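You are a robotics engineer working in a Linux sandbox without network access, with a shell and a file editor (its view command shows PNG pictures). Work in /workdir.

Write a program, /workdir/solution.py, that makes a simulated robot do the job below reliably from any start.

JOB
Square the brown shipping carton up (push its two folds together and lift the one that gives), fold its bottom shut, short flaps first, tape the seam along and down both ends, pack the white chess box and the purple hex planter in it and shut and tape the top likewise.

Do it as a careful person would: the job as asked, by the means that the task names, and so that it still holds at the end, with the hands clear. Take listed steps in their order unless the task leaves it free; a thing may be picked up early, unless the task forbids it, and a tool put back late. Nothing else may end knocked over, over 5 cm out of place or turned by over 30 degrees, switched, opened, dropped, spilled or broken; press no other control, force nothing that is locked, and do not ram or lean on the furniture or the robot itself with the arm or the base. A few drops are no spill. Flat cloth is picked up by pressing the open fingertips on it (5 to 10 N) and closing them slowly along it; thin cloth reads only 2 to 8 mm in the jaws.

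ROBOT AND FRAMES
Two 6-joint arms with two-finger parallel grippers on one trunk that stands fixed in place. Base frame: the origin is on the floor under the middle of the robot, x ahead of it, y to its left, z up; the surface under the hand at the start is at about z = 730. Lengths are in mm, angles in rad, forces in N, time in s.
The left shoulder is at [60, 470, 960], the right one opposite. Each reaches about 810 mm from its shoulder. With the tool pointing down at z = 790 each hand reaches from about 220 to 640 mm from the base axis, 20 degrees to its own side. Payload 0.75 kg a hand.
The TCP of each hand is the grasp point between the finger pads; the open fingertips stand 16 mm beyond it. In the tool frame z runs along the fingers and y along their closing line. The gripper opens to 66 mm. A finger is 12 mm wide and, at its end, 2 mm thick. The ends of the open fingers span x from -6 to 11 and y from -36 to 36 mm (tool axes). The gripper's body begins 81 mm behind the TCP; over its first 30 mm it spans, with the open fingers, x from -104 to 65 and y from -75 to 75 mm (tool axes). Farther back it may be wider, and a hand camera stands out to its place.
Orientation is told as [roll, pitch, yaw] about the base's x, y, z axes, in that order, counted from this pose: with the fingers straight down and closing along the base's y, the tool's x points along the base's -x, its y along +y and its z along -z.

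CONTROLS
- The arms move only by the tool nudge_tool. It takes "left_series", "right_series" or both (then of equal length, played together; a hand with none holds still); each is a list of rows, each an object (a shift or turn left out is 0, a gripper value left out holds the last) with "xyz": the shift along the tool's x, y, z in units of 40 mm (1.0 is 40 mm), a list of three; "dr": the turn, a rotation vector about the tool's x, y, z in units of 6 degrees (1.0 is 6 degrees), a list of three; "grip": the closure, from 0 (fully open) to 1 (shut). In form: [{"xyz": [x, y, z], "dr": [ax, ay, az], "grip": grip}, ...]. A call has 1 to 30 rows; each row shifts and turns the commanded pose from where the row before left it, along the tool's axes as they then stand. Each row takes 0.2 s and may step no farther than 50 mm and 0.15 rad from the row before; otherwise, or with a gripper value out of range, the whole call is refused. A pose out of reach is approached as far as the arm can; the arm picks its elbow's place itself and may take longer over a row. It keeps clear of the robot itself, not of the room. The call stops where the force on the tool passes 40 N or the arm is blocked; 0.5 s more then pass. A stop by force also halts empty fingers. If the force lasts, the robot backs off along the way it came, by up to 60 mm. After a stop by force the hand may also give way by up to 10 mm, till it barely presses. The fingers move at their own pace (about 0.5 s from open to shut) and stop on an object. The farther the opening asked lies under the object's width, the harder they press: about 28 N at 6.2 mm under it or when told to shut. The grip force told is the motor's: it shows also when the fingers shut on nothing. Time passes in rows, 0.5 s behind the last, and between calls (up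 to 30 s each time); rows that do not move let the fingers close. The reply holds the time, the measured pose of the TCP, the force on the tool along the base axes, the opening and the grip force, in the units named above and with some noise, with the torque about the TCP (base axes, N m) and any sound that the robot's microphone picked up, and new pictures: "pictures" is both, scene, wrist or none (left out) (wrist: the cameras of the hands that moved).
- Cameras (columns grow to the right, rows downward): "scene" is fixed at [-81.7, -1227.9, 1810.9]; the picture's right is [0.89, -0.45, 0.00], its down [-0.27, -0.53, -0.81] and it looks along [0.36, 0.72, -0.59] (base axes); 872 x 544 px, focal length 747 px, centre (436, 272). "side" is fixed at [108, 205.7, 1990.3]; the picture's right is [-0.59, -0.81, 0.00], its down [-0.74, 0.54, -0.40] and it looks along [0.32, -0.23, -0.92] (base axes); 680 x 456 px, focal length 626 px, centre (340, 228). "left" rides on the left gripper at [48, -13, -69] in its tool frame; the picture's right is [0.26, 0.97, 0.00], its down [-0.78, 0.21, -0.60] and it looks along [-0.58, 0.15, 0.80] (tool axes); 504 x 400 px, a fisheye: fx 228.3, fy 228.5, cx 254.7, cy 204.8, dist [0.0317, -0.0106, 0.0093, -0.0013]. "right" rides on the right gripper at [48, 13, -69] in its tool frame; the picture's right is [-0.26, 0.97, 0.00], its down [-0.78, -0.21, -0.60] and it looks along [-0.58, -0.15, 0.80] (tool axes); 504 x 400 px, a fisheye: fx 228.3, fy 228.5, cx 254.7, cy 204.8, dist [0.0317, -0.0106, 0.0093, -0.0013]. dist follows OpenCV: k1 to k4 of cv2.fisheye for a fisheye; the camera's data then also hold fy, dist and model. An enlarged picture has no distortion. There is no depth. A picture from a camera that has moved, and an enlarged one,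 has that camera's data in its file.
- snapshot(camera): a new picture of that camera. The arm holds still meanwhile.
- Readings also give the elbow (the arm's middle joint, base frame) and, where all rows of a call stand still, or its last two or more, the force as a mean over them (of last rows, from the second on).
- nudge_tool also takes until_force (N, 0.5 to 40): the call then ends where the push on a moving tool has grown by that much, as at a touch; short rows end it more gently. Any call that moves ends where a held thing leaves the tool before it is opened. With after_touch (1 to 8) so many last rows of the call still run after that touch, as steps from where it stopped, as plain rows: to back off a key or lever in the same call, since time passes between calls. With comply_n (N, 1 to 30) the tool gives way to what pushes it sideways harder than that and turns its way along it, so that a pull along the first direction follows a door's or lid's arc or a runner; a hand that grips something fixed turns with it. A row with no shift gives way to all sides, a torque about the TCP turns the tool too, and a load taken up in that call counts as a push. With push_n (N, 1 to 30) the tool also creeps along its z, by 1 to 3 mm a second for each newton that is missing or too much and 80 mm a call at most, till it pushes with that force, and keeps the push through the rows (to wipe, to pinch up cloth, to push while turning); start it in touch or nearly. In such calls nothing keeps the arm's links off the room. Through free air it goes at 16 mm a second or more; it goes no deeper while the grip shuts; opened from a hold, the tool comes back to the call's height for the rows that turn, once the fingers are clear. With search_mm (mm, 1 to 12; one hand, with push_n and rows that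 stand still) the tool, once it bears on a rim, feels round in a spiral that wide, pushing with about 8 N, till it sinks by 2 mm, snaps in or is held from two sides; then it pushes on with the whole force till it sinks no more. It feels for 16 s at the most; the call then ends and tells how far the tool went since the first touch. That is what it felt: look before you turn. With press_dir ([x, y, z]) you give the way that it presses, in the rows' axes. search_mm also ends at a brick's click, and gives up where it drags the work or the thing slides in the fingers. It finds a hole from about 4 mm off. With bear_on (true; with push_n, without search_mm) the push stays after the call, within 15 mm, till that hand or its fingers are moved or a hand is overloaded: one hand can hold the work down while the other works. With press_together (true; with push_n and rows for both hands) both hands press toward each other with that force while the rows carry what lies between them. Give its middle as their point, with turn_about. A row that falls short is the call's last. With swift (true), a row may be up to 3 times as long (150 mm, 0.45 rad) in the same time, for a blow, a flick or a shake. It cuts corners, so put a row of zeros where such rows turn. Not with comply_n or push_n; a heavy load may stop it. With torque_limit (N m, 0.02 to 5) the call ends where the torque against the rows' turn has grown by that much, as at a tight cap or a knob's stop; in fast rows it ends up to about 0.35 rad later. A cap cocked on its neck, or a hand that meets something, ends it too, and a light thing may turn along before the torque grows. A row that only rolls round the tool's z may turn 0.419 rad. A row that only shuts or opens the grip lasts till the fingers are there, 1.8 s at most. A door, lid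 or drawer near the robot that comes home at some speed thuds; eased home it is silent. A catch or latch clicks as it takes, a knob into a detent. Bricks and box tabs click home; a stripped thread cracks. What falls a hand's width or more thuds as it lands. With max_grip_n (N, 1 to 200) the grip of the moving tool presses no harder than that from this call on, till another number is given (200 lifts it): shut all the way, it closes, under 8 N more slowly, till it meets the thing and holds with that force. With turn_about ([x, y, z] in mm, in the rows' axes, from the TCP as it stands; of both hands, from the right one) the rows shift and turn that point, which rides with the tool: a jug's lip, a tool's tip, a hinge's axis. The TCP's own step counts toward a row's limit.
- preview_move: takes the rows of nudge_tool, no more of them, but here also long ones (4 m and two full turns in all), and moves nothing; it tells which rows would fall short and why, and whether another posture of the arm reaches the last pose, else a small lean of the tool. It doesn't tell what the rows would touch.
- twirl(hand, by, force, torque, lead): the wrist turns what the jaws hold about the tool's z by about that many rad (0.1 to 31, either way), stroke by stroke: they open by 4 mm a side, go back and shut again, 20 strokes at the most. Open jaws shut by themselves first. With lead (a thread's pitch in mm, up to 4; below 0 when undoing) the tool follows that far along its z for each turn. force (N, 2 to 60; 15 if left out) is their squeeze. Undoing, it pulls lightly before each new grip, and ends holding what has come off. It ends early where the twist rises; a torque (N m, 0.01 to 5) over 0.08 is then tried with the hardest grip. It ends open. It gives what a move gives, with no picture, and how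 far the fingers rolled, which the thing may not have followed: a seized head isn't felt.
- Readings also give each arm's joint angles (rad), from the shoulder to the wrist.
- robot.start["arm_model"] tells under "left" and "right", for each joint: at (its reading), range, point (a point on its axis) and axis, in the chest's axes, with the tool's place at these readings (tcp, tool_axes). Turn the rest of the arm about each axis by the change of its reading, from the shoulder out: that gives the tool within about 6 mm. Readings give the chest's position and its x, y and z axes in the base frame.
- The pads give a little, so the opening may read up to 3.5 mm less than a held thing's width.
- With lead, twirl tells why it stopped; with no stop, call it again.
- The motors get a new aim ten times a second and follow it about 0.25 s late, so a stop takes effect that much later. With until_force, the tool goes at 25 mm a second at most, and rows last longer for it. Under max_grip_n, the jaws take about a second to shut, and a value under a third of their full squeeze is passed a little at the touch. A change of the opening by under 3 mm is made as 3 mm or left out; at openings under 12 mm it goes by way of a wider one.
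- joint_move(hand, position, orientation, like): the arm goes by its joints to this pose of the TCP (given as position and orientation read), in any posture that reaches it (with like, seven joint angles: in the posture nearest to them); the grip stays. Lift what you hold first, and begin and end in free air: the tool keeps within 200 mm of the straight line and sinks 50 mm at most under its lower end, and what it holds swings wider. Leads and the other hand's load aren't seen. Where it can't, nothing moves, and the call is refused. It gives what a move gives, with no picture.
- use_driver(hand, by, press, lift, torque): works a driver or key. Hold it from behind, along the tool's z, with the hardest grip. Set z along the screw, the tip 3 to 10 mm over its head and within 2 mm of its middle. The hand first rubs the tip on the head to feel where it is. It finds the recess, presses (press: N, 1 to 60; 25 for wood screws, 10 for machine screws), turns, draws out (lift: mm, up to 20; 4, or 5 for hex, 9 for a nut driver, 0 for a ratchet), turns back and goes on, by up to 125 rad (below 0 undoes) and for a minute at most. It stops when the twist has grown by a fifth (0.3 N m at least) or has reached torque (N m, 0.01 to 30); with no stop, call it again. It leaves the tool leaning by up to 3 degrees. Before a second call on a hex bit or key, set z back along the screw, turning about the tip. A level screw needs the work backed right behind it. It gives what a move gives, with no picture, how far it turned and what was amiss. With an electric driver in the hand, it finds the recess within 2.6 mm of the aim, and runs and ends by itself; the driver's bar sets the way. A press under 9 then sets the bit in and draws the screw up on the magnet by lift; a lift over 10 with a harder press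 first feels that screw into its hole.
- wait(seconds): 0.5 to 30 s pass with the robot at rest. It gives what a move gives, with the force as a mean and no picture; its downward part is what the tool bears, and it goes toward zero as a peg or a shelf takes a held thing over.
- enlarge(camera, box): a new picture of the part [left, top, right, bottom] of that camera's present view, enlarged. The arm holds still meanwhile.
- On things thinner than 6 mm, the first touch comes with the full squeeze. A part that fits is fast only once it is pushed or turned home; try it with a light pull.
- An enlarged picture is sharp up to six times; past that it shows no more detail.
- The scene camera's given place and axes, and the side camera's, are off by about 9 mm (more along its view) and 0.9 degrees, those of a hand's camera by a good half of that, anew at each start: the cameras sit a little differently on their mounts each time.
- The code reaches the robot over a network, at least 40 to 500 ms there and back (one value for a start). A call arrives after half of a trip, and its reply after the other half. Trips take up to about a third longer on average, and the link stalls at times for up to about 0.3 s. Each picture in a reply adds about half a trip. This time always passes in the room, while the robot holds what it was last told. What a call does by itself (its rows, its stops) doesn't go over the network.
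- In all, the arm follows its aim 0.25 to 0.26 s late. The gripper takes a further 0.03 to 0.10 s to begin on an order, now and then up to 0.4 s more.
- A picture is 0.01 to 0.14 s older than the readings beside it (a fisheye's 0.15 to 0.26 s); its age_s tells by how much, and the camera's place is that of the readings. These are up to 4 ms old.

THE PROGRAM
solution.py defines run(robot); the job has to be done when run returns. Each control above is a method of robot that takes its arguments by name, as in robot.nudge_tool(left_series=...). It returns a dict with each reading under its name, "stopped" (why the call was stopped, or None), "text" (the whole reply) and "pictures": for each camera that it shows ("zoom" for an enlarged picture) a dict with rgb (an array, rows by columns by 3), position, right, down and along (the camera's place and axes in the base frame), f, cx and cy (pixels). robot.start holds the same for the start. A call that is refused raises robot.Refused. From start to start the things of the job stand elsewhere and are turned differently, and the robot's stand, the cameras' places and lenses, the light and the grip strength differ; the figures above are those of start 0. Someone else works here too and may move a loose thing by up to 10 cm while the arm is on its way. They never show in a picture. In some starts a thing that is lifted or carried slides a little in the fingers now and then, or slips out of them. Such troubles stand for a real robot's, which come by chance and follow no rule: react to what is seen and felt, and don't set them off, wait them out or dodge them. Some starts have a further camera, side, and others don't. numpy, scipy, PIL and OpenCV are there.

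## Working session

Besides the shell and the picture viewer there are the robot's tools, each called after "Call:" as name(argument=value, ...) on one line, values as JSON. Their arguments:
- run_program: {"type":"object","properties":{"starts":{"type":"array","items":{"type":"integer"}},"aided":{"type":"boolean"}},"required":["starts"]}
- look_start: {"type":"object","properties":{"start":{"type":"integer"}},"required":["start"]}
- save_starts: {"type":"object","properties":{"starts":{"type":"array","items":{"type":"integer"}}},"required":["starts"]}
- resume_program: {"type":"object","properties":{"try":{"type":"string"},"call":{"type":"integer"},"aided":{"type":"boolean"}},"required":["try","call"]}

Start 0 reads:
clock: 0.0
left_position: [337.8, 104.9, 1045.0]
left_orientation: [0.019, 0.014, -0.002]
left_force: [-0.7, 0.1, -0.6]
left_torque: [0.04, -0.01, -0.02]
left_width: 65.9
left_grip_force: 0.0
left_joint angles: [0.92, 0.374, 0.0, 1.107, 0.0, 1.686, 0.918]
left_elbow: [160.1, 338.9, 1218.2]
right_position: [334.5, -110.9, 1026.7]
right_orientation: [-0.016, 0.014, 0.007]
right_force: [-0.5, 0.1, 0.0]
right_torque: [0.03, 0.04, 0.01]
right_width: 65.9
right_grip_force: 0.0
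right_joint angles: [0.916, 0.34, 0.0, 1.22, 0.002, 1.604, 0.909]
right_elbow: [155.1, -346.1, 1223.0]
chest position: [0.1, 0.2, 959.8]
chest axes: [[1.0, 0.0004, 0.0], [-0.0004, 1.0, 0.0], [0.0, 0.0, 1.0]]
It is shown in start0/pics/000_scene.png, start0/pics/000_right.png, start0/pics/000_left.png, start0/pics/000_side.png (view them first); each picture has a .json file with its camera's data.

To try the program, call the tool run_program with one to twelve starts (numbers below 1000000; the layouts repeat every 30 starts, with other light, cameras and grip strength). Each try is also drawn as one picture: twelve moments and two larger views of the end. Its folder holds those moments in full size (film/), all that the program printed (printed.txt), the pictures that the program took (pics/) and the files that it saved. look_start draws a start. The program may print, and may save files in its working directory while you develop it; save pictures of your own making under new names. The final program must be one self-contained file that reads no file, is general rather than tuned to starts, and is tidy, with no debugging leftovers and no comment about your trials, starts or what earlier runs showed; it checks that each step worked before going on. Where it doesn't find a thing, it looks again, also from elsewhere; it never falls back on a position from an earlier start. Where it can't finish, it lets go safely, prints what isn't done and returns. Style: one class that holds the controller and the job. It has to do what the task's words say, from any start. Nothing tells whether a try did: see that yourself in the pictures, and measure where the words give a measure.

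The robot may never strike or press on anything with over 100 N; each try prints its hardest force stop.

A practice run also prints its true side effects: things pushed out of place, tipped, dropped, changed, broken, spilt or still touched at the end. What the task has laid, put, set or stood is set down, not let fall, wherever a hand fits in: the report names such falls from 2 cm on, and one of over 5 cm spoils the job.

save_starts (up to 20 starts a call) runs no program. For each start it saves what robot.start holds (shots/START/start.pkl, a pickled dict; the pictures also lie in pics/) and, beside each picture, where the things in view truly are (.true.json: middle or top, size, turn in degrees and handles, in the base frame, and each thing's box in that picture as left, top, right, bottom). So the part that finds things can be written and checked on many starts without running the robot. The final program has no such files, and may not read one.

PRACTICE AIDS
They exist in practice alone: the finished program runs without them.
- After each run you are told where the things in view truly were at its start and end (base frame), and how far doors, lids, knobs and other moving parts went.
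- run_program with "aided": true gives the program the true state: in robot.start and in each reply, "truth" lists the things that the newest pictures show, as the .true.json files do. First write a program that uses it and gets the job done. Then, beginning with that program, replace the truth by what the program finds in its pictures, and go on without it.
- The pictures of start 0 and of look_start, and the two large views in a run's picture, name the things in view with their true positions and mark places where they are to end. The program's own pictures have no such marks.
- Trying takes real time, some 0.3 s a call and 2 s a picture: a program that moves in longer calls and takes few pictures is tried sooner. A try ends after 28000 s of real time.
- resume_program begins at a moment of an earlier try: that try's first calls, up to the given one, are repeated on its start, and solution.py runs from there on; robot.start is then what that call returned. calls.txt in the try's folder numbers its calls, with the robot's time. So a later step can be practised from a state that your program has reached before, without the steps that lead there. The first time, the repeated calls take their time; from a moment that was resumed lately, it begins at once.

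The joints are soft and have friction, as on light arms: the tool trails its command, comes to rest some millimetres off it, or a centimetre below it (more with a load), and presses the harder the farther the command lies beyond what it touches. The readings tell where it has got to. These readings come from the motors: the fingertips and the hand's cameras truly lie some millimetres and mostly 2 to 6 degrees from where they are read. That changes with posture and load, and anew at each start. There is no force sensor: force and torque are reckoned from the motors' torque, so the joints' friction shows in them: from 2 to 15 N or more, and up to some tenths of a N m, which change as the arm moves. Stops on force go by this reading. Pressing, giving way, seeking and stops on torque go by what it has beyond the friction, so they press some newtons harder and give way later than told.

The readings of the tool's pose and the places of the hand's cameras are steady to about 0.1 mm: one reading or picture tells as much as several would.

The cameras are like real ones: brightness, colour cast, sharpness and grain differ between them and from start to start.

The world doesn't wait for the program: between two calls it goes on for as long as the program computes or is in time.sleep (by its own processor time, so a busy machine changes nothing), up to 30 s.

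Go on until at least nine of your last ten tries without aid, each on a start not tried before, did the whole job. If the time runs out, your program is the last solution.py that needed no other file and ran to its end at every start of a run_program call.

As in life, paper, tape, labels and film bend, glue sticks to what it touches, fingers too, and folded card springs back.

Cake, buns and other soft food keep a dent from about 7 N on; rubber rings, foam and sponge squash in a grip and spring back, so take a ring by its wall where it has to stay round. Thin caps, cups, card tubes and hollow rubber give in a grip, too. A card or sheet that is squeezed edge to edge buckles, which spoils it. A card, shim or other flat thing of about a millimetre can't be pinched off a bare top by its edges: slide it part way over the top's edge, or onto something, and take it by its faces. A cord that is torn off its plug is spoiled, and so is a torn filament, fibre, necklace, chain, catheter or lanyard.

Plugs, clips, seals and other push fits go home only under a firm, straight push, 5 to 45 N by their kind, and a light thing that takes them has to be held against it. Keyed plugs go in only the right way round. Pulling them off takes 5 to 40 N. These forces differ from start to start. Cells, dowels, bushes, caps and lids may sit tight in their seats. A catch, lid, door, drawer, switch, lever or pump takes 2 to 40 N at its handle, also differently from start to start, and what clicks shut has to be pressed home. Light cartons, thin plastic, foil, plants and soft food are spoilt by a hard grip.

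```bash
cd /workdir; ls -laR . | head -100; nproc; free -g; python3 -c "import numpy, scipy, cv2, PIL; print(numpy.__version__, scipy.__version__, cv2.__version__, PIL.__version__)"; python3 --version
```

```text
.:
total 16
drwxr-xr-x  4 agent agent 4096 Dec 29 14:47 .
drwxr-xr-x 22 root  root  4096 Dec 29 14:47 ..
drwxr-xr-x  2 agent agent 4096 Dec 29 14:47 pics
drwxr-xr-x  3 agent agent 4096 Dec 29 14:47 start0

./pics:
total 8
drwxr-xr-x 2 agent agent 4096 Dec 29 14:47 .
drwxr-xr-x 4 agent agent 4096 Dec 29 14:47 ..

./start0:
total 12
drwxr-xr-x 3 agent agent 4096 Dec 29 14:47 .
drwxr-xr-x 4 agent agent 4096 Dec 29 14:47 ..
drwxr-xr-x 2 agent agent 4096 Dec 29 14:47 pics

./start0/pics:
total 1824
drwxr-xr-x 2 agent agent   4096 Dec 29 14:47 .
drwxr-xr-x 3 agent agent   4096 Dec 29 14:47 ..
-rw-r--r-- 1 agent agent    270 Jan  1  1970 000_left.json
-rw-r--r-- 1 agent agent 341317 Jan  1  1970 000_left.png
-rw-r--r-- 1 agent agent    275 Jan  1  1970 000_right.json
-rw-r--r-- 1 agent agent 271875 Jan  1  1970 000_right.png
-rw-r--r-- 1 agent agent    197 Jan  1  1970 000_scene.json
-rw-r--r-- 1 agent agent 709896 Jan  1  1970 000_scene.png
-rw-r--r-- 1 agent agent    196 Jan  1  1970 000_side.json
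-rw-r--r-- 1 agent agent 508960 Jan  1  1970 000_side.png
2
               total        used        free      shared  buff/cache   available
Mem:               3           0           3           0           0           3
Swap:              0           0           0
2.3.5 1.16.1 4.12.0 12.3.0
Python 3.13.15
```

View /workdir/start0/pics/000_scene.png

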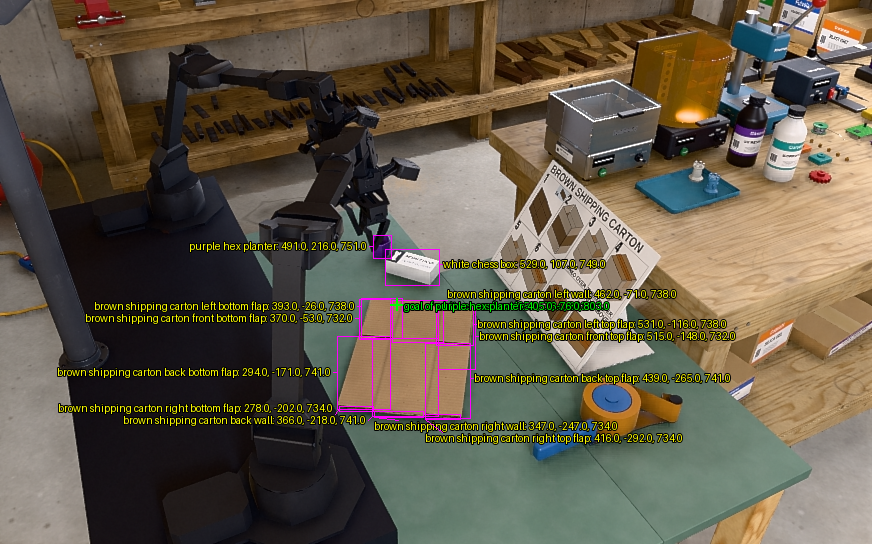

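View /workdir/start0/pics/000_side.png

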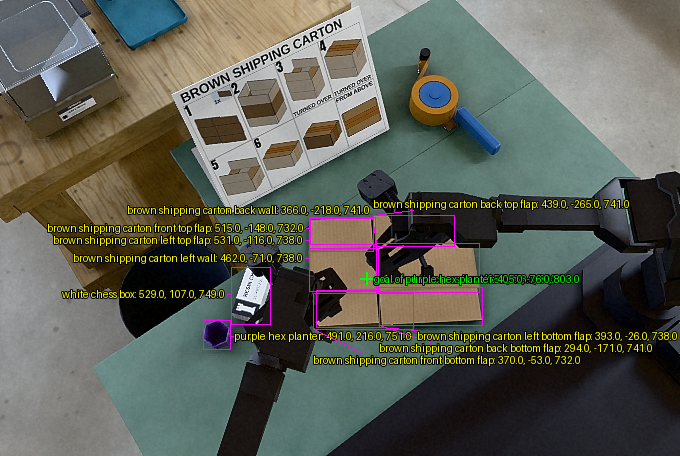

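View /workdir/start0/pics/000_left.png

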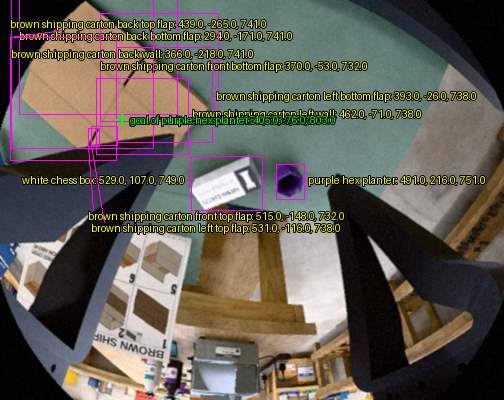

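View /workdir/start0/pics/000_right.png

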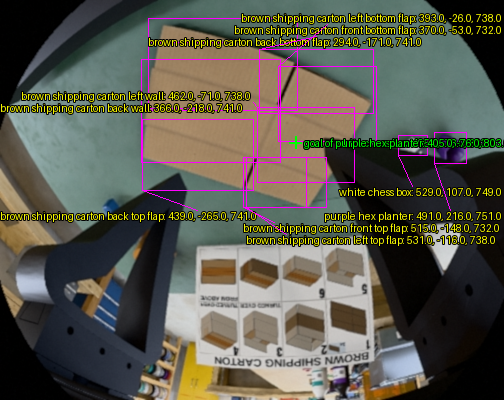

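Call:
save_starts(starts=[0,1,2,3,4,5,6,7,8,9,10,11,12,13,14,15,16,17,18,19])

```text
shots/0: start.pkl, pics/000_scene.true.json, pics/000_right.true.json, pics/000_left.true.json, pics/000_side.true.json
shots/1: start.pkl, pics/000_scene.true.json, pics/000_right.true.json, pics/000_left.true.json, pics/000_side.true.json
shots/2: start.pkl, pics/000_scene.true.json, pics/000_right.true.json, pics/000_left.true.json, pics/000_side.true.json
shots/3: start.pkl, pics/000_scene.true.json, pics/000_right.true.json, pics/000_left.true.json, pics/000_side.true.json
shots/4: start.pkl, pics/000_scene.true.json, pics/000_right.true.json, pics/000_left.true.json, pics/000_side.true.json
shots/5: start.pkl, pics/000_scene.true.json, pics/000_right.true.json, pics/000_left.true.json, pics/000_side.true.json
shots/6: start.pkl, pics/000_scene.true.json, pics/000_right.true.json, pics/000_left.true.json, pics/000_side.true.json
shots/7: start.pkl, pics/000_scene.true.json, pics/000_right.true.json, pics/000_left.true.json, pics/000_side.true.json
shots/8: start.pkl, pics/000_scene.true.json, pics/000_right.true.json, pics/000_left.true.json, pics/000_side.true.json
shots/9: start.pkl, pics/000_scene.true.json, pics/000_right.true.json, pics/000_left.true.json, pics/000_side.true.json
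shots/10: start.pkl, pics/000_scene.true.json, pics/000_right.true.json, pics/000_left.true.json, pics/000_side.true.json
shots/11: start.pkl, pics/000_scene.true.json, pics/000_right.true.json, pics/000_left.true.json, pics/000_side.true.json
shots/12: start.pkl, pics/000_scene.true.json, pics/000_right.true.json, pics/000_left.true.json, pics/000_side.true.json
shots/13: start.pkl, pics/000_scene.true.json, pics/000_right.true.json, pics/000_left.true.json, pics/000_side.true.json
shots/14: start.pkl, pics/000_scene.true.json, pics/000_right.true.json, pics/000_left.true.json, pics/000_side.true.json
shots/15: start.pkl, pics/000_scene.true.json, pics/000_right.true.json, pics/000_left.true.json, pics/000_side.true.json
shots/16: start.pkl, pics/000_scene.true.json, pics/000_right.true.json, pics/000_left.true.json, pics/000_side.true.json
shots/17: start.pkl, pics/000_scene.true.json, pics/000_right.true.json, pics/000_left.true.json, pics/000_side.true.json
shots/18: start.pkl, pics/000_scene.true.json, pics/000_right.true.json, pics/000_left.true.json, pics/000_side.true.json
shots/19: start.pkl, pics/000_scene.true.json, pics/000_right.true.json, pics/000_left.true.json, pics/000_side.true.json
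```

```bash
cd /workdir; cat start0/pics/*.json
```

```text
{"position": [290.2, 91.8, 1115.0], "right": [-0.2538, 0.967, 0.0209], "down": [0.7845, 0.1931, 0.5893], "along": [0.5659, 0.166, -0.8076], "f": 228.3, "cx": 254.7, "cy": 204.8, "fy": 228.5, "dist": [0.0317, -0.0106, 0.0093, -0.0013], "model": "fisheye", "age_s": 0.205}{"position": [287.6, -98.8, 1096.8], "right": [0.2499, 0.9681, -0.0199], "down": [0.7853, -0.1906, 0.5891], "along": [0.5664, -0.1628, -0.8079], "f": 228.3, "cx": 254.7, "cy": 204.8, "fy": 228.5, "dist": [0.0317, -0.0106, 0.0093, -0.0013], "model": "fisheye", "age_s": 0.194}{"position": [-81.7, -1227.9, 1810.9], "right": [0.8924, -0.4512, 0.0], "down": [-0.2677, -0.5295, -0.805], "along": [0.3632, 0.7184, -0.5933], "f": 747.3, "cx": 436.0, "cy": 272.0, "age_s": 0.106}{"position": [108.0, 205.7, 1990.3], "right": [-0.5886, -0.8084, 0.0], "down": [-0.7413, 0.5397, -0.3989], "along": [0.3225, -0.2348, -0.917], "f": 626.4, "cx": 340.0, "cy": 228.0, "age_s": 0.099}
```

Call:
save_starts(starts=[20,21,22,23,24,25,26,27,28,29])

```text
shots/20: start.pkl, pics/000_scene.true.json, pics/000_right.true.json, pics/000_left.true.json, pics/000_side.true.json
shots/21: start.pkl, pics/000_scene.true.json, pics/000_right.true.json, pics/000_left.true.json, pics/000_side.true.json
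shots/22: start.pkl, pics/000_scene.true.json, pics/000_right.true.json, pics/000_left.true.json, pics/000_side.true.json
shots/23: start.pkl, pics/000_scene.true.json, pics/000_right.true.json, pics/000_left.true.json, pics/000_side.true.json
shots/24: start.pkl, pics/000_scene.true.json, pics/000_right.true.json, pics/000_left.true.json, pics/000_side.true.json
shots/25: start.pkl, pics/000_scene.true.json, pics/000_right.true.json, pics/000_left.true.json, pics/000_side.true.json
shots/26: start.pkl, pics/000_scene.true.json, pics/000_right.true.json, pics/000_left.true.json, pics/000_side.true.json
shots/27: start.pkl, pics/000_scene.true.json, pics/000_right.true.json, pics/000_left.true.json, pics/000_side.true.json
shots/28: start.pkl, pics/000_scene.true.json, pics/000_right.true.json, pics/000_left.true.json, pics/000_side.true.json
shots/29: start.pkl, pics/000_scene.true.json, pics/000_right.true.json, pics/000_left.true.json, pics/000_side.true.json
```

```bash
cd /workdir; cat shots/0/pics/000_scene.true.json; echo; python3 -c "
import pickle
s=pickle.load(open('shots/0/start.pkl','rb'))
for k,v in s.items():
    if k!='pictures': print(k, v)
for k,v in s['pictures'].items():
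    print(k, {a:(b if a!='rgb' else b.shape) for a,b in v.items()})
"
```

```text
{"time_s": 0.0, "things": [{"name": "white chess box", "centre": [529.0, 107.0, 749.0], "size": [120.0, 52.0, 38.0], "yaw": -51.0, "tilt": 0, "foot_top_z": [730.0, 768.0], "box": [385, 249, 439, 285]}, {"name": "brown shipping carton inside", "top": [405.0, -76.0, 803.0], "size": [198.0, 128.0], "yaw": -123.0}, {"name": "purple hex planter", "centre": [491.0, 216.0, 751.0], "size": [56.0, 48.0, 42.0], "yaw": -12.0, "tilt": 0, "foot_top_z": [730.0, 772.0], "box": [373, 235, 391, 258]}, {"name": "brown shipping carton back bottom flap", "centre": [294.0, -171.0, 741.0], "handles": [[253.0, -184.0, 741.0]], "moves": "turns", "axis": [-0.54, -0.84, 0.0], "pivot": [324.0, -190.0, 741.0], "now": 0.0, "shut_open": [90.0, 0.0], "box": [337, 336, 390, 409]}, {"name": "brown shipping carton front bottom flap", "centre": [370.0, -53.0, 732.0], "handles": [[366.0, -10.0, 732.0]], "moves": "turns", "axis": [0.54, 0.84, 0.0], "pivot": [400.0, -73.0, 732.0], "now": 0.0, "shut_open": [90.0, 0.0], "box": [359, 299, 390, 339]}, {"name": "brown shipping carton left bottom flap", "centre": [393.0, -26.0, 738.0], "handles": [[358.0, -30.0, 739.0]], "moves": "turns", "axis": [-0.54, -0.84, 0.03], "pivot": [423.0, -46.0, 738.0], "now": 0.0, "shut_open": [90.0, 0.0], "box": [361, 298, 402, 338]}, {"name": "brown shipping carton back wall", "centre": [366.0, -218.0, 741.0], "moves": "turns", "axis": [-0.84, 0.54, 0.0], "pivot": [309.0, -306.0, 739.0], "now": 178.0, "shut_open": [90.0, 0.0], "box": [372, 338, 438, 416]}, {"name": "brown shipping carton right bottom flap", "centre": [278.0, -202.0, 734.0], "handles": [[267.0, -169.0, 733.0]], "moves": "turns", "axis": [0.54, 0.84, -0.03], "pivot": [308.0, -222.0, 734.0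], "now": -0.0, "shut_open": [90.0, 0.0], "box": [339, 406, 373, 411]}, {"name": "brown shipping carton left wall", "centre": [462.0, -71.0, 738.0], "moves": "turns", "axis": [-0.84, 0.54, 0.0], "pivot": [424.0, -130.0, 739.0], "now": 2.0, "shut_open": [90.0, 0.0], "box": [392, 300, 443, 342]}, {"name": "brown shipping carton right wall", "centre": [347.0, -247.0, 734.0], "moves": "turns", "axis": [-0.84, 0.54, 0.0], "pivot": [385.0, -189.0, 733.0], "now": 2.0, "shut_open": [90.0, 0.0], "box": [374, 411, 423, 417]}, {"name": "brown shipping carton back top flap", "centre": [439.0, -265.0, 741.0], "handles": [[462.0, -280.0, 741.0]], "moves": "turns", "axis": [0.54, 0.84, 0.0], "pivot": [409.0, -245.0, 741.0], "now": 0.0, "shut_open": [90.0, 0.0], "box": [425, 343, 470, 418]}, {"name": "brown shipping carton front top flap", "centre": [515.0, -148.0, 732.0], "handles": [[538.0, -162.0, 732.0]], "moves": "turns", "axis": [-0.54, -0.84, 0.0], "pivot": [485.0, -128.0, 732.0], "now": 0.0, "shut_open": [90.0, 0.0], "box": [438, 308, 475, 369]}, {"name": "brown shipping carton left top flap", "centre": [531.0, -116.0, 738.0], "handles": [[554.0, -131.0, 738.0]], "moves": "turns", "axis": [0.54, 0.84, -0.03], "pivot": [501.0, -97.0, 738.0], "now": 0.0, "shut_open": [90.0, 0.0], "box": [436, 304, 473, 345]}, {"name": "brown shipping carton right top flap", "centre": [416.0, -292.0, 734.0], "handles": [[439.0, -307.0, 734.0]], "moves": "turns", "axis": [-0.54, -0.84, 0.03], "pivot": [386.0, -273.0, 734.0], "now": -0.0, "shut_open": [90.0, 0.0], "box": [425, 414, 460, 419]}]}
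stopped None
text clock: 0.0
left_position: [337.8, 104.9, 1045.0]
left_orientation: [0.019, 0.014, -0.002]
left_force: [-0.7, 0.1, -0.6]
left_torque: [0.04, -0.01, -0.02]
left_width: 65.9
left_grip_force: 0.0
left_joint angles: [0.92, 0.374, 0.0, 1.107, 0.0, 1.686, 0.918]
left_elbow: [160.1, 338.9, 1218.2]
right_position: [334.5, -110.9, 1026.7]
right_orientation: [-0.016, 0.014, 0.007]
right_force: [-0.5, 0.1, 0.0]
right_torque: [0.03, 0.04, 0.01]
right_width: 65.9
right_grip_force: 0.0
right_joint angles: [0.916, 0.34, 0.0, 1.22, 0.002, 1.604, 0.909]
right_elbow: [155.1, -346.1, 1223.0]
chest position: [0.1, 0.2, 959.8]
chest axes: [[1.0, 0.0004, 0.0], [-0.0004, 1.0, 0.0], [0.0, 0.0, 1.0]]
clock 0.0
left_position [337.8, 104.9, 1045.0]
left_orientation [0.019, 0.014, -0.002]
left_force [-0.7, 0.1, -0.6]
left_torque [0.04, -0.01, -0.02]
left_width 65.9
left_grip_force 0.0
left_joint angles [0.92, 0.374, 0.0, 1.107, 0.0, 1.686, 0.918]
left_elbow [160.1, 338.9, 1218.2]
right_position [334.5, -110.9, 1026.7]
right_orientation [-0.016, 0.014, 0.007]
right_force [-0.5, 0.1, 0.0]
right_torque [0.03, 0.04, 0.01]
right_width 65.9
right_grip_force 0.0
right_joint angles [0.916, 0.34, 0.0, 1.22, 0.002, 1.604, 0.909]
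right_elbow [155.1, -346.1, 1223.0]
chest position [0.1, 0.2, 959.8]
chest axes [[1.0, 0.0004, 0.0], [-0.0004, 1.0, 0.0], [0.0, 0.0, 1.0]]
arm_model {'left': {'at': [0.92031, 0.3728, 0.0, 1.10724, 0.00052, 1.68581, 0.91769], 'range': [[-3.05433, 3.05433], [-1.81514, 1.22173], [0.0, 0.0], [0.03491, 3.10669], [-3.05433, 3.05433], [-1.8326, 2.19911], [-3.05433, 3.05433]], 'point': [[60.0, 470.0, -48.0], [60.0, 470.0, 0.0], [60.0, 470.0, 0.0], [159.8, 338.9, 257.7], [280.4, 180.4, 275.8], [340.7, 101.2, 284.8], [339.1, 103.2, 180.1]], 'axis': [[0.0, 0.0, -1.0], [0.7957, 0.6056, 0.0], [0.0, 0.0, 0.0], [0.7957, 0.6056, 0.0], [-0.6032, 0.7925, -0.0905], [0.7958, 0.6056, -0.0005], [0.0152, -0.0191, 0.9997]], 'slides': [False, False, False, False, False, False, False], 'tcp': [337.8, 105.0, 85.2], 'tool_axes': [[-0.9999, 0.0017, 0.0144], [0.002, 0.9998, 0.0191], [-0.0144, 0.0191, -0.9997]]}, 'right': {'at': [0.917, 0.33964, 0.0, 1.21999, 0.00262, 1.60378, 0.90984], 'range': [[-3.05433, 3.05433], [-1.81514, 1.22173], [0.0, 0.0], [0.03491, 3.10669], [-3.05433, 3.05433], [-1.8326, 2.19911], [-3.05433, 3.05433]], 'point': [[60.0, -470.0, -48.1], [60.0, -470.0, 0.0], [60.0, -470.0, 0.0], [154.9, -346.1, 263.0], [276.6, -187.4, 265.3], [337.4, -108.0, 266.4], [335.8, -109.6, 161.7]], 'axis': [[0.0, 0.0, 1.0], [-0.7938, 0.6082, 0.0], [0.0, 0.0, 0.0], [-0.7938, 0.6082, 0.0], [0.6081, 0.7937, 0.0113], [-0.7938, 0.6082, 0.0026], [-0.0153, -0.0157, -0.9998]], 'slides': [False, False, False, False, False, False, False], 'tcp': [334.4, -111.1, 66.7], 'tool_axes': [[-0.9999, -0.0063, 0.0146], [-0.0066, 0.9999, -0.0156], [-0.0145, -0.0157, -0.9998]]}}
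scene {'position': array([  -81.7, -1227.9,  1810.9]), 'right': array([ 0.8924, -0.4512,  0.    ]), 'down': array([-0.2677, -0.5295, -0.805 ]), 'along': array([ 0.3632,  0.7184, -0.5933]), 'f': 747.3, 'cx': 436.0, 'cy': 272.0, 'age_s': 0.106, 'rgb': (544, 872, 3)}
right {'position': array([ 287.6,  -98.8, 1096.8]), 'right': array([ 0.2499,  0.9681, -0.0199]), 'down': array([ 0.7853, -0.1906,  0.5891]), 'along': array([ 0.5664, -0.1628, -0.8079]), 'f': 228.3, 'cx': 254.7, 'cy': 204.8, 'fy': 228.5, 'dist': array([ 0.0317, -0.0106,  0.0093, -0.0013]), 'model': 'fisheye', 'age_s': 0.194, 'rgb': (400, 504, 3)}
left {'position': array([ 290.2,   91.8, 1115. ]), 'right': array([-0.2538,  0.967 ,  0.0209]), 'down': array([0.7845, 0.1931, 0.5893]), 'along': array([ 0.5659,  0.166 , -0.8076]), 'f': 228.3, 'cx': 254.7, 'cy': 204.8, 'fy': 228.5, 'dist': array([ 0.0317, -0.0106,  0.0093, -0.0013]), 'model': 'fisheye', 'age_s': 0.205, 'rgb': (400, 504, 3)}
side {'position': array([ 108. ,  205.7, 1990.3]), 'right': array([-0.5886, -0.8084,  0.    ]), 'down': array([-0.7413,  0.5397, -0.3989]), 'along': array([ 0.3225, -0.2348, -0.917 ]), 'f': 626.4, 'cx': 340.0, 'cy': 228.0, 'age_s': 0.099, 'rgb': (456, 680, 3)}
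```

```bash
cd /workdir; mkdir -p tools view; cat > tools/summ.py <<'E'
import pickle, json, numpy as np, glob
from PIL import Image
for i in range(30):
    s=pickle.load(open(f'shots/{i}/start.pkl','rb'))
    T={}
    for f in glob.glob(f'shots/{i}/pics/*.true.json'):
        for t in json.load(open(f))['things']: T[t['name'].replace('brown shipping carton ','')]=t
    print(i, list(s['pictures']), 'inside',T['inside']['top'],T['inside']['size'],T['inside']['yaw'], 'backwall',T['back wall']['centre'],T['back wall']['now'])
    for k,t in T.items():
        if 'size' in t and k!='inside': print('    ',k,t['centre'],t['size'],t['yaw'])
    print('    sh',s['arm_model']['left']['point'][1],s['arm_model']['right']['point'][1],s['chest position'], s['pictures']['scene']['position'], s['pictures']['scene']['f'], s['pictures']['scene']['rgb'].shape, s['left_position'], s['right_position'])
E
python3 tools/summ.py
```

```text
0 ['scene', 'right', 'left', 'side'] inside [405.0, -76.0, 803.0] [198.0, 128.0] -123.0 backwall [366.0, -218.0, 741.0] 178.0
     white chess box [529.0, 107.0, 749.0] [120.0, 52.0, 38.0] -51.0
     purple hex planter [491.0, 216.0, 751.0] [56.0, 48.0, 42.0] -12.0
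    sh [60.0, 470.0, 0.0] [60.0, -470.0, 0.0] [0.1, 0.2, 959.8] [  -81.7 -1227.9  1810.9] 747.3 (544, 872, 3) [337.8, 104.9, 1045.0] [334.5, -110.9, 1026.7]
1 ['scene', 'right', 'left', 'side'] inside [419.0, -255.0, 803.0] [198.0, 128.0] -68.0 backwall [512.0, -369.0, 741.0] 178.0
     brown shipping carton [461.0, -239.0, 732.0] [210.0, 101.0, 4.0] -68.0
     white chess box [389.0, 0.0, 749.0] [120.0, 52.0, 38.0] -88.0
     purple hex planter [534.0, 55.0, 751.0] [56.0, 48.0, 42.0] 161.0
     carton leaflet [813.0, -261.0, 863.0] [420.0, 193.0, 265.0] -89.0
    sh [60.0, 470.0, 0.0] [60.0, -470.0, 0.0] [0.1, -0.1, 959.9] [-213.   683.9 1949.4] 747.3 (544, 872, 3) [390.0, 614.2, 924.8] [452.1, -368.7, 999.6]
2 ['scene', 'right', 'left', 'side'] inside [341.0, -80.0, 803.0] [198.0, 128.0] -100.0 backwall [361.0, -225.0, 741.0] 178.0
     brown shipping carton [385.0, -88.0, 732.0] [210.0, 101.0, 4.0] -100.0
     white chess box [536.0, 98.0, 749.0] [120.0, 52.0, 38.0] -46.0
     purple hex planter [477.0, 228.0, 751.0] [56.0, 48.0, 42.0] -63.0
     carton leaflet [779.0, -173.0, 863.0] [420.0, 193.0, 265.0] -94.0
    sh [60.0, 470.0, 0.0] [60.0, -470.0, 0.0] [0.1, -0.1, 959.9] [ -18.3 -400.6 1557.8] 677.5 (544, 872, 3) [372.2, 189.8, 1018.7] [368.7, -194.7, 960.0]
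3 ['scene', 'right', 'left', 'side'] inside [521.0, -229.0, 803.0] [198.0, 128.0] -107.0 backwall [523.0, -376.0, 741.0] 178.0
     brown shipping carton [564.0, -242.0, 732.0] [210.0, 101.0, 4.0] -107.0
     white chess box [612.0, 74.0, 749.0] [120.0, 52.0, 38.0] -179.0
     purple hex planter [599.0, 181.0, 751.0] [56.0, 48.0, 42.0] 30.0
    sh [60.0, 470.0, 0.0] [60.0, -470.0, 0.0] [0.1, -0.0, 960.1] [ 175.1  724.6 1654.8] 465.0 (544, 872, 3) [369.0, 658.0, 986.4] [409.1, -293.2, 972.8]
4 ['scene', 'right', 'left', 'side'] inside [467.0, -183.0, 803.0] [198.0, 128.0] 153.0 backwall [323.0, -159.0, 741.0] 178.0
     white chess box [476.0, 177.0, 749.0] [120.0, 52.0, 38.0] -9.0
     purple hex planter [361.0, 39.0, 751.0] [56.0, 48.0, 42.0] 28.0
     blue tape gun [580.0, -558.0, 759.0] [307.0, 125.0, 58.0] -1.0
     carton leaflet [816.0, -263.0, 863.0] [420.0, 193.0, 265.0] -91.0
    sh [60.0, 470.0, 0.0] [60.0, -470.0, 0.0] [0.0, -0.0, 960.0] [  -27.6 -1170.1  2028.4] 747.3 (544, 872, 3) [343.2, 83.6, 1014.6] [453.2, -360.3, 1023.1]
5 ['scene', 'right', 'left', 'side'] inside [482.0, -272.0, 803.0] [198.0, 128.0] -94.0 backwall [517.0, -414.0, 741.0] 178.0
     white chess box [465.0, -33.0, 749.0] [120.0, 52.0, 38.0] 163.0
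     purple hex planter [560.0, 63.0, 751.0] [56.0, 48.0, 42.0] 94.0
    sh [60.0, 470.0, 0.0] [60.0, -470.0, 0.0] [-0.1, 0.1, 959.9] [  -2.4  271.5 1854. ] 747.3 (544, 872, 3) [288.9, 13.4, 1034.3] [361.2, -302.1, 1020.8]
6 ['scene', 'right', 'left', 'side'] inside [392.0, -144.0, 803.0] [198.0, 128.0] -96.0 backwall [422.0, -287.0, 741.0] 178.0
     white chess box [484.0, 36.0, 749.0] [120.0, 52.0, 38.0] -171.0
     purple hex planter [368.0, 166.0, 751.0] [56.0, 48.0, 42.0] 110.0
    sh [60.0, 470.0, 0.0] [60.0, -470.0, 0.0] [0.0, -0.1, 960.0] [ 181.2 -756.7 1437.2] 747.3 (544, 872, 3) [272.0, 99.2, 1055.4] [356.8, -217.4, 1063.3]
7 ['scene', 'right', 'left', 'side'] inside [443.0, -219.0, 803.0] [198.0, 128.0] -91.0 backwall [485.0, -360.0, 741.0] 178.0
     brown shipping carton [487.0, -220.0, 732.0] [210.0, 101.0, 4.0] -91.0
     white chess box [558.0, 61.0, 749.0] [120.0, 52.0, 38.0] 53.0
     purple hex planter [562.0, 281.0, 751.0] [56.0, 48.0, 42.0] 47.0
    sh [60.0, 470.0, 0.0] [60.0, -470.0, 0.0] [-0.1, 0.1, 960.1] [ 390.9 -796.  1426.6] 588.0 (544, 872, 3) [364.4, 665.8, 1007.8] [419.3, -320.9, 1058.3]
8 ['scene', 'right', 'left', 'side'] inside [392.0, -289.0, 803.0] [198.0, 128.0] -95.0 backwall [425.0, -432.0, 741.0] 178.0
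     brown shipping carton [437.0, -293.0, 732.0] [210.0, 101.0, 4.0] -95.0
     white chess box [447.0, 60.0, 749.0] [120.0, 52.0, 38.0] 110.0
     purple hex planter [542.0, -79.0, 751.0] [56.0, 48.0, 42.0] 146.0
    sh [60.0, 470.0, 0.0] [60.0, -470.0, 0.0] [-0.2, 0.0, 959.8] [  56.9  715.8 1575.8] 570.5 (544, 872, 3) [400.7, 586.0, 923.4] [350.5, -416.3, 1006.6]
9 ['scene', 'right', 'left', 'side'] inside [460.0, -178.0, 803.0] [198.0, 128.0] -81.0 backwall [526.0, -309.0, 741.0] 178.0
     white chess box [553.0, 51.0, 749.0] [120.0, 52.0, 38.0] 75.0
     purple hex planter [483.0, 166.0, 751.0] [56.0, 48.0, 42.0] -90.0
     blue tape gun [637.0, -548.0, 759.0] [307.0, 125.0, 58.0] -17.0
    sh [60.0, 470.0, 0.0] [60.0, -470.0, 0.0] [0.0, -0.0, 960.0] [ 200.  -907.4 1722.1] 747.3 (544, 872, 3) [348.5, 55.4, 998.1] [427.5, -276.6, 1013.1]
10 ['scene', 'right', 'left', 'side'] inside [452.0, -251.0, 803.0] [198.0, 128.0] -109.0 backwall [448.0, -398.0, 741.0] 178.0
     white chess box [435.0, -31.0, 749.0] [120.0, 52.0, 38.0] -29.0
     purple hex planter [484.0, 110.0, 751.0] [56.0, 48.0, 42.0] 156.0
    sh [60.0, 470.0, 0.0] [60.0, -470.0, 0.0] [0.0, -0.1, 960.0] [ 303.1 -688.6 1573.2] 682.6 (544, 872, 3) [351.9, -6.5, 952.6] [333.3, -351.7, 1058.8]
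11 ['scene', 'right', 'left', 'side'] inside [369.0, -283.0, 803.0] [198.0, 128.0] -69.0 backwall [460.0, -398.0, 741.0] 178.0
     brown shipping carton [410.0, -267.0, 732.0] [210.0, 101.0, 4.0] -69.0
     white chess box [517.0, -56.0, 749.0] [120.0, 52.0, 38.0] -80.0
     purple hex planter [445.0, 80.0, 751.0] [56.0, 48.0, 42.0] 142.0
     blue tape gun [571.0, -665.0, 759.0] [307.0, 125.0, 58.0] -22.0
    sh [60.0, 470.0, 0.0] [60.0, -470.0, 0.0] [0.2, 0.0, 960.1] [-125.5  695.5 1980.1] 747.3 (544, 872, 3) [399.4, 592.1, 948.7] [352.8, -417.7, 1011.4]
12 ['scene', 'right', 'left', 'side'] inside [368.0, -224.0, 803.0] [198.0, 128.0] -46.0 backwall [498.0, -293.0, 741.0] 178.0
     brown shipping carton [400.0, -193.0, 732.0] [210.0, 101.0, 4.0] -46.0
     white chess box [521.0, 2.0, 749.0] [120.0, 52.0, 38.0] -69.0
     purple hex planter [383.0, 89.0, 751.0] [56.0, 48.0, 42.0] 168.0
    sh [60.0, 470.0, 0.0] [60.0, -470.0, 0.0] [-0.2, 0.0, 960.0] [ 304.9 -868.1 1412.3] 747.3 (544, 872, 3) [288.7, 9.8, 1055.9] [423.3, -348.2, 1044.8]
13 ['scene', 'right', 'left', 'side'] inside [421.0, -133.0, 803.0] [198.0, 128.0] -98.0 backwall [445.0, -278.0, 741.0] 178.0
     white chess box [526.0, 90.0, 749.0] [120.0, 52.0, 38.0] -89.0
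     purple hex planter [325.0, 138.0, 751.0] [56.0, 48.0, 42.0] -140.0
     blue tape gun [573.0, -593.0, 759.0] [307.0, 125.0, 58.0] -3.0
     carton leaflet [814.0, -264.0, 863.0] [420.0, 193.0, 265.0] -92.0
    sh [60.0, 470.0, 0.0] [60.0, -470.0, 0.0] [-0.1, 0.0, 960.0] [ 187.2 -153.1 1719.3] 680.3 (544, 872, 3) [334.1, 116.6, 1008.0] [455.1, -323.7, 991.4]
14 ['scene', 'right', 'left', 'side'] inside [556.0, -283.0, 803.0] [198.0, 128.0] -90.0 backwall [602.0, -423.0, 741.0] 178.0
     brown shipping carton [601.0, -283.0, 732.0] [210.0, 101.0, 4.0] -90.0
     white chess box [531.0, -28.0, 749.0] [120.0, 52.0, 38.0] -66.0
     purple hex planter [538.0, 100.0, 751.0] [56.0, 48.0, 42.0] -91.0
    sh [60.0, 470.0, 0.0] [60.0, -470.0, 0.0] [0.0, 0.1, 960.0] [ 284.4  481.4 1364. ] 673.1 (544, 872, 3) [286.3, 37.1, 1037.0] [416.9, -401.9, 1044.5]
15 ['scene', 'right', 'left', 'side'] inside [403.0, -73.0, 803.0] [198.0, 128.0] -94.0 backwall [439.0, -216.0, 741.0] 178.0
     white chess box [287.0, 148.0, 749.0] [120.0, 52.0, 38.0] 63.0
     purple hex planter [470.0, 86.0, 751.0] [56.0, 48.0, 42.0] 25.0
    sh [60.0, 470.0, 0.0] [60.0, -470.0, 0.0] [-0.1, 0.1, 960.1] [ 894.4  -34.6 1615.2] 565.6 (544, 872, 3) [323.7, 141.8, 999.3] [369.1, -194.0, 984.3]
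16 ['scene', 'right', 'left', 'side'] inside [523.0, -230.0, 803.0] [198.0, 128.0] -93.0 backwall [561.0, -372.0, 741.0] 178.0
     white chess box [502.0, -5.0, 749.0] [120.0, 52.0, 38.0] -13.0
     purple hex planter [482.0, 109.0, 751.0] [56.0, 48.0, 42.0] 163.0
    sh [60.0, 470.0, 0.0] [60.0, -470.0, 0.0] [0.0, 0.3, 960.0] [ 107.8 -693.6 1442.8] 747.3 (544, 872, 3) [350.4, 39.0, 993.5] [335.6, -248.4, 1029.6]
17 ['scene', 'right', 'left', 'side'] inside [409.0, -140.0, 803.0] [198.0, 128.0] -136.0 backwall [340.0, -270.0, 741.0] 178.0
     white chess box [508.0, 19.0, 749.0] [120.0, 52.0, 38.0] -64.0
     purple hex planter [421.0, 165.0, 751.0] [56.0, 48.0, 42.0] 65.0
    sh [60.0, 470.0, 0.0] [60.0, -470.0, 0.0] [0.1, 0.1, 960.1] [ 153.9 -759.8 1397.3] 747.3 (544, 872, 3) [341.2, 92.2, 1032.6] [359.8, -211.4, 1040.1]
18 ['scene', 'right', 'left', 'side'] inside [443.0, -141.0, 803.0] [198.0, 128.0] -81.0 backwall [509.0, -272.0, 741.0] 178.0
     brown shipping carton [487.0, -134.0, 732.0] [210.0, 101.0, 4.0] -81.0
     white chess box [555.0, 123.0, 749.0] [120.0, 52.0, 38.0] -62.0
     purple hex planter [530.0, 314.0, 751.0] [56.0, 48.0, 42.0] 99.0
     carton leaflet [805.0, -164.0, 863.0] [420.0, 193.0, 265.0] -89.0
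    sh [60.0, 470.0, 0.0] [60.0, -470.0, 0.0] [-0.1, -0.0, 960.0] [ 142.  -669.8 1389.7] 670.7 (544, 872, 3) [376.5, 180.9, 962.8] [378.7, -173.1, 984.3]
19 ['scene', 'right', 'left', 'side'] inside [385.0, -232.0, 803.0] [198.0, 128.0] 0.0 backwall [525.0, -188.0, 741.0] 178.0
     brown shipping carton [385.0, -188.0, 732.0] [210.0, 101.0, 4.0] 0.0
     white chess box [486.0, 56.0, 749.0] [120.0, 52.0, 38.0] 53.0
     purple hex planter [463.0, 232.0, 751.0] [56.0, 48.0, 42.0] -137.0
     blue tape gun [610.0, -497.0, 759.0] [307.0, 125.0, 58.0] 0.0
     carton leaflet [781.0, -201.0, 863.0] [420.0, 193.0, 265.0] -87.0
    sh [60.0, 470.0, 0.0] [60.0, -470.0, 0.0] [0.2, 0.0, 960.0] [ 137.6 -810.7 1822.2] 747.3 (544, 872, 3) [341.2, 91.6, 1024.6] [402.6, -275.5, 984.9]
20 ['scene', 'right', 'left', 'side'] inside [366.0, -112.0, 803.0] [198.0, 128.0] -83.0 backwall [428.0, -246.0, 741.0] 178.0
     brown shipping carton [411.0, -107.0, 732.0] [210.0, 101.0, 4.0] -83.0
     white chess box [499.0, 151.0, 749.0] [120.0, 52.0, 38.0] -10.0
     purple hex planter [266.0, 120.0, 751.0] [56.0, 48.0, 42.0] 178.0
    sh [60.0, 470.0, 0.0] [60.0, -470.0, 0.0] [-0.1, -0.1, 959.9] [ 311.8 -684.5 1454.1] 599.1 (544, 872, 3) [381.2, 170.4, 977.2] [369.4, -194.8, 1033.0]
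21 ['scene', 'right', 'left', 'side'] inside [488.0, -190.0, 803.0] [198.0, 128.0] -101.0 backwall [504.0, -336.0, 741.0] 178.0
     brown shipping carton [532.0, -199.0, 732.0] [210.0, 101.0, 4.0] -101.0
     white chess box [386.0, 187.0, 749.0] [120.0, 52.0, 38.0] 149.0
     purple hex planter [482.0, -18.0, 751.0] [56.0, 48.0, 42.0] -35.0
     blue tape gun [597.0, -594.0, 759.0] [307.0, 125.0, 58.0] -23.0
     carton leaflet [824.0, -250.0, 863.0] [420.0, 193.0, 265.0] -90.0
    sh [60.0, 470.0, 0.0] [60.0, -470.0, 0.0] [0.0, 0.1, 959.9] [ 884.7  184.6 1599.8] 709.3 (544, 872, 3) [350.5, 37.8, 1028.2] [406.9, -323.7, 975.5]
22 ['scene', 'right', 'left', 'side'] inside [433.0, -32.0, 803.0] [198.0, 128.0] -173.0 backwall [300.0, -94.0, 741.0] 178.0
     white chess box [472.0, 127.0, 749.0] [120.0, 52.0, 38.0] 31.0
     purple hex planter [326.0, 181.0, 751.0] [56.0, 48.0, 42.0] -60.0
    sh [60.0, 470.0, 0.0] [60.0, -470.0, 0.0] [-0.1, -0.0, 960.0] [ 280.9  572.3 1433.5] 685.8 (544, 872, 3) [324.6, 140.7, 1009.5] [336.5, -104.4, 989.6]
23 ['scene', 'right', 'left', 'side'] inside [464.0, -274.0, 803.0] [198.0, 128.0] -91.0 backwall [507.0, -414.0, 741.0] 178.0
     white chess box [441.0, 4.0, 749.0] [120.0, 52.0, 38.0] -73.0
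     purple hex planter [384.0, 174.0, 751.0] [56.0, 48.0, 42.0] -52.0
     carton leaflet [730.0, -258.0, 863.0] [420.0, 193.0, 265.0] -90.0
    sh [60.0, 470.0, 0.0] [60.0, -470.0, 0.0] [0.0, 0.1, 960.0] [ 217.8 -792.  1500.7] 695.7 (544, 872, 3) [287.9, 21.2, 1053.6] [376.2, -281.6, 1006.9]
24 ['scene', 'right', 'left', 'side'] inside [475.0, -246.0, 803.0] [198.0, 128.0] 144.0 backwall [335.0, -201.0, 741.0] 178.0
     white chess box [421.0, 58.0, 749.0] [120.0, 52.0, 38.0] 5.0
     purple hex planter [462.0, 201.0, 751.0] [56.0, 48.0, 42.0] 105.0
    sh [60.0, 470.0, 0.0] [60.0, -470.0, 0.0] [0.0, -0.1, 959.9] [ -36.4 -994.2 1565.2] 747.3 (544, 872, 3) [351.0, 37.3, 1016.1] [337.8, -324.2, 1002.2]
25 ['scene', 'right', 'left', 'side'] inside [466.0, -158.0, 803.0] [198.0, 128.0] -140.0 backwall [387.0, -282.0, 741.0] 178.0
     white chess box [415.0, 59.0, 749.0] [120.0, 52.0, 38.0] -110.0
     purple hex planter [538.0, 141.0, 751.0] [56.0, 48.0, 42.0] -96.0
    sh [60.0, 470.0, 0.0] [60.0, -470.0, 0.0] [0.1, -0.2, 959.9] [ 305.9 -677.3 1556.6] 681.0 (544, 872, 3) [345.1, 72.1, 1000.5] [356.8, -217.0, 1017.4]
26 ['scene', 'right', 'left', 'side'] inside [418.0, -127.0, 803.0] [198.0, 128.0] -126.0 backwall [371.0, -266.0, 741.0] 178.0
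     white chess box [548.0, 33.0, 749.0] [120.0, 52.0, 38.0] 145.0
     purple hex planter [521.0, 153.0, 751.0] [56.0, 48.0, 42.0] 115.0
    sh [60.0, 470.0, 0.0] [60.0, -470.0, 0.0] [-0.1, -0.1, 960.0] [ 175.8 -519.1 1587.1] 696.2 (544, 872, 3) [338.3, 104.1, 993.3] [305.9, -176.5, 1061.7]
27 ['scene', 'right', 'left', 'side'] inside [478.0, -213.0, 803.0] [198.0, 128.0] -92.0 backwall [517.0, -354.0, 741.0] 178.0
     white chess box [467.0, -20.0, 749.0] [120.0, 52.0, 38.0] -62.0
     purple hex planter [416.0, 125.0, 751.0] [56.0, 48.0, 42.0] -123.0
    sh [60.0, 470.0, 0.0] [60.0, -470.0, 0.0] [-0.0, 0.1, 959.9] [ 296.3 -763.5 1442.2] 747.3 (544, 872, 3) [284.3, 51.7, 1052.9] [408.6, -333.6, 1061.4]
28 ['scene', 'right', 'left', 'side'] inside [526.0, -119.0, 803.0] [198.0, 128.0] 162.0 backwall [380.0, -118.0, 741.0] 178.0
     brown shipping carton [513.0, -162.0, 732.0] [210.0, 101.0, 4.0] 162.0
     white chess box [327.0, 61.0, 749.0] [120.0, 52.0, 38.0] 165.0
     purple hex planter [487.0, 167.0, 751.0] [56.0, 48.0, 42.0] -96.0
     blue tape gun [617.0, -535.0, 759.0] [307.0, 125.0, 58.0] -16.0
     carton leaflet [824.0, -200.0, 863.0] [420.0, 193.0, 265.0] -90.0
    sh [60.0, 470.0, 0.0] [60.0, -470.0, 0.0] [0.1, -0.1, 959.9] [ 964.9 -101.3 1583.7] 595.4 (544, 872, 3) [343.5, 79.9, 1019.6] [415.6, -267.5, 968.9]
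29 ['scene', 'right', 'left', 'side'] inside [384.0, -79.0, 803.0] [198.0, 128.0] -98.0 backwall [409.0, -223.0, 741.0] 178.0
     white chess box [481.0, 171.0, 749.0] [120.0, 52.0, 38.0] 139.0
     purple hex planter [409.0, 283.0, 751.0] [56.0, 48.0, 42.0] 148.0
    sh [60.0, 470.0, 0.0] [60.0, -470.0, 0.0] [0.3, -0.2, 960.1] [ 376.1 -691.1 1450.4] 626.6 (544, 872, 3) [328.6, 129.6, 1024.6] [278.6, -74.8, 1055.3]
```

```bash
cd /workdir; python3 -c "
import pickle
from PIL import Image
for b in range(5):
    W=Image.new('RGB',(872*2,544*3))
    for j in range(6):
        s=pickle.load(open(f'shots/{b*6+j}/start.pkl','rb'))
        W.paste(Image.fromarray(s['pictures']['scene']['rgb']),((j%2)*872,(j//2)*544))
    W.save(f'view/scenes{b}.png')
"
```

```text
(no output)
```

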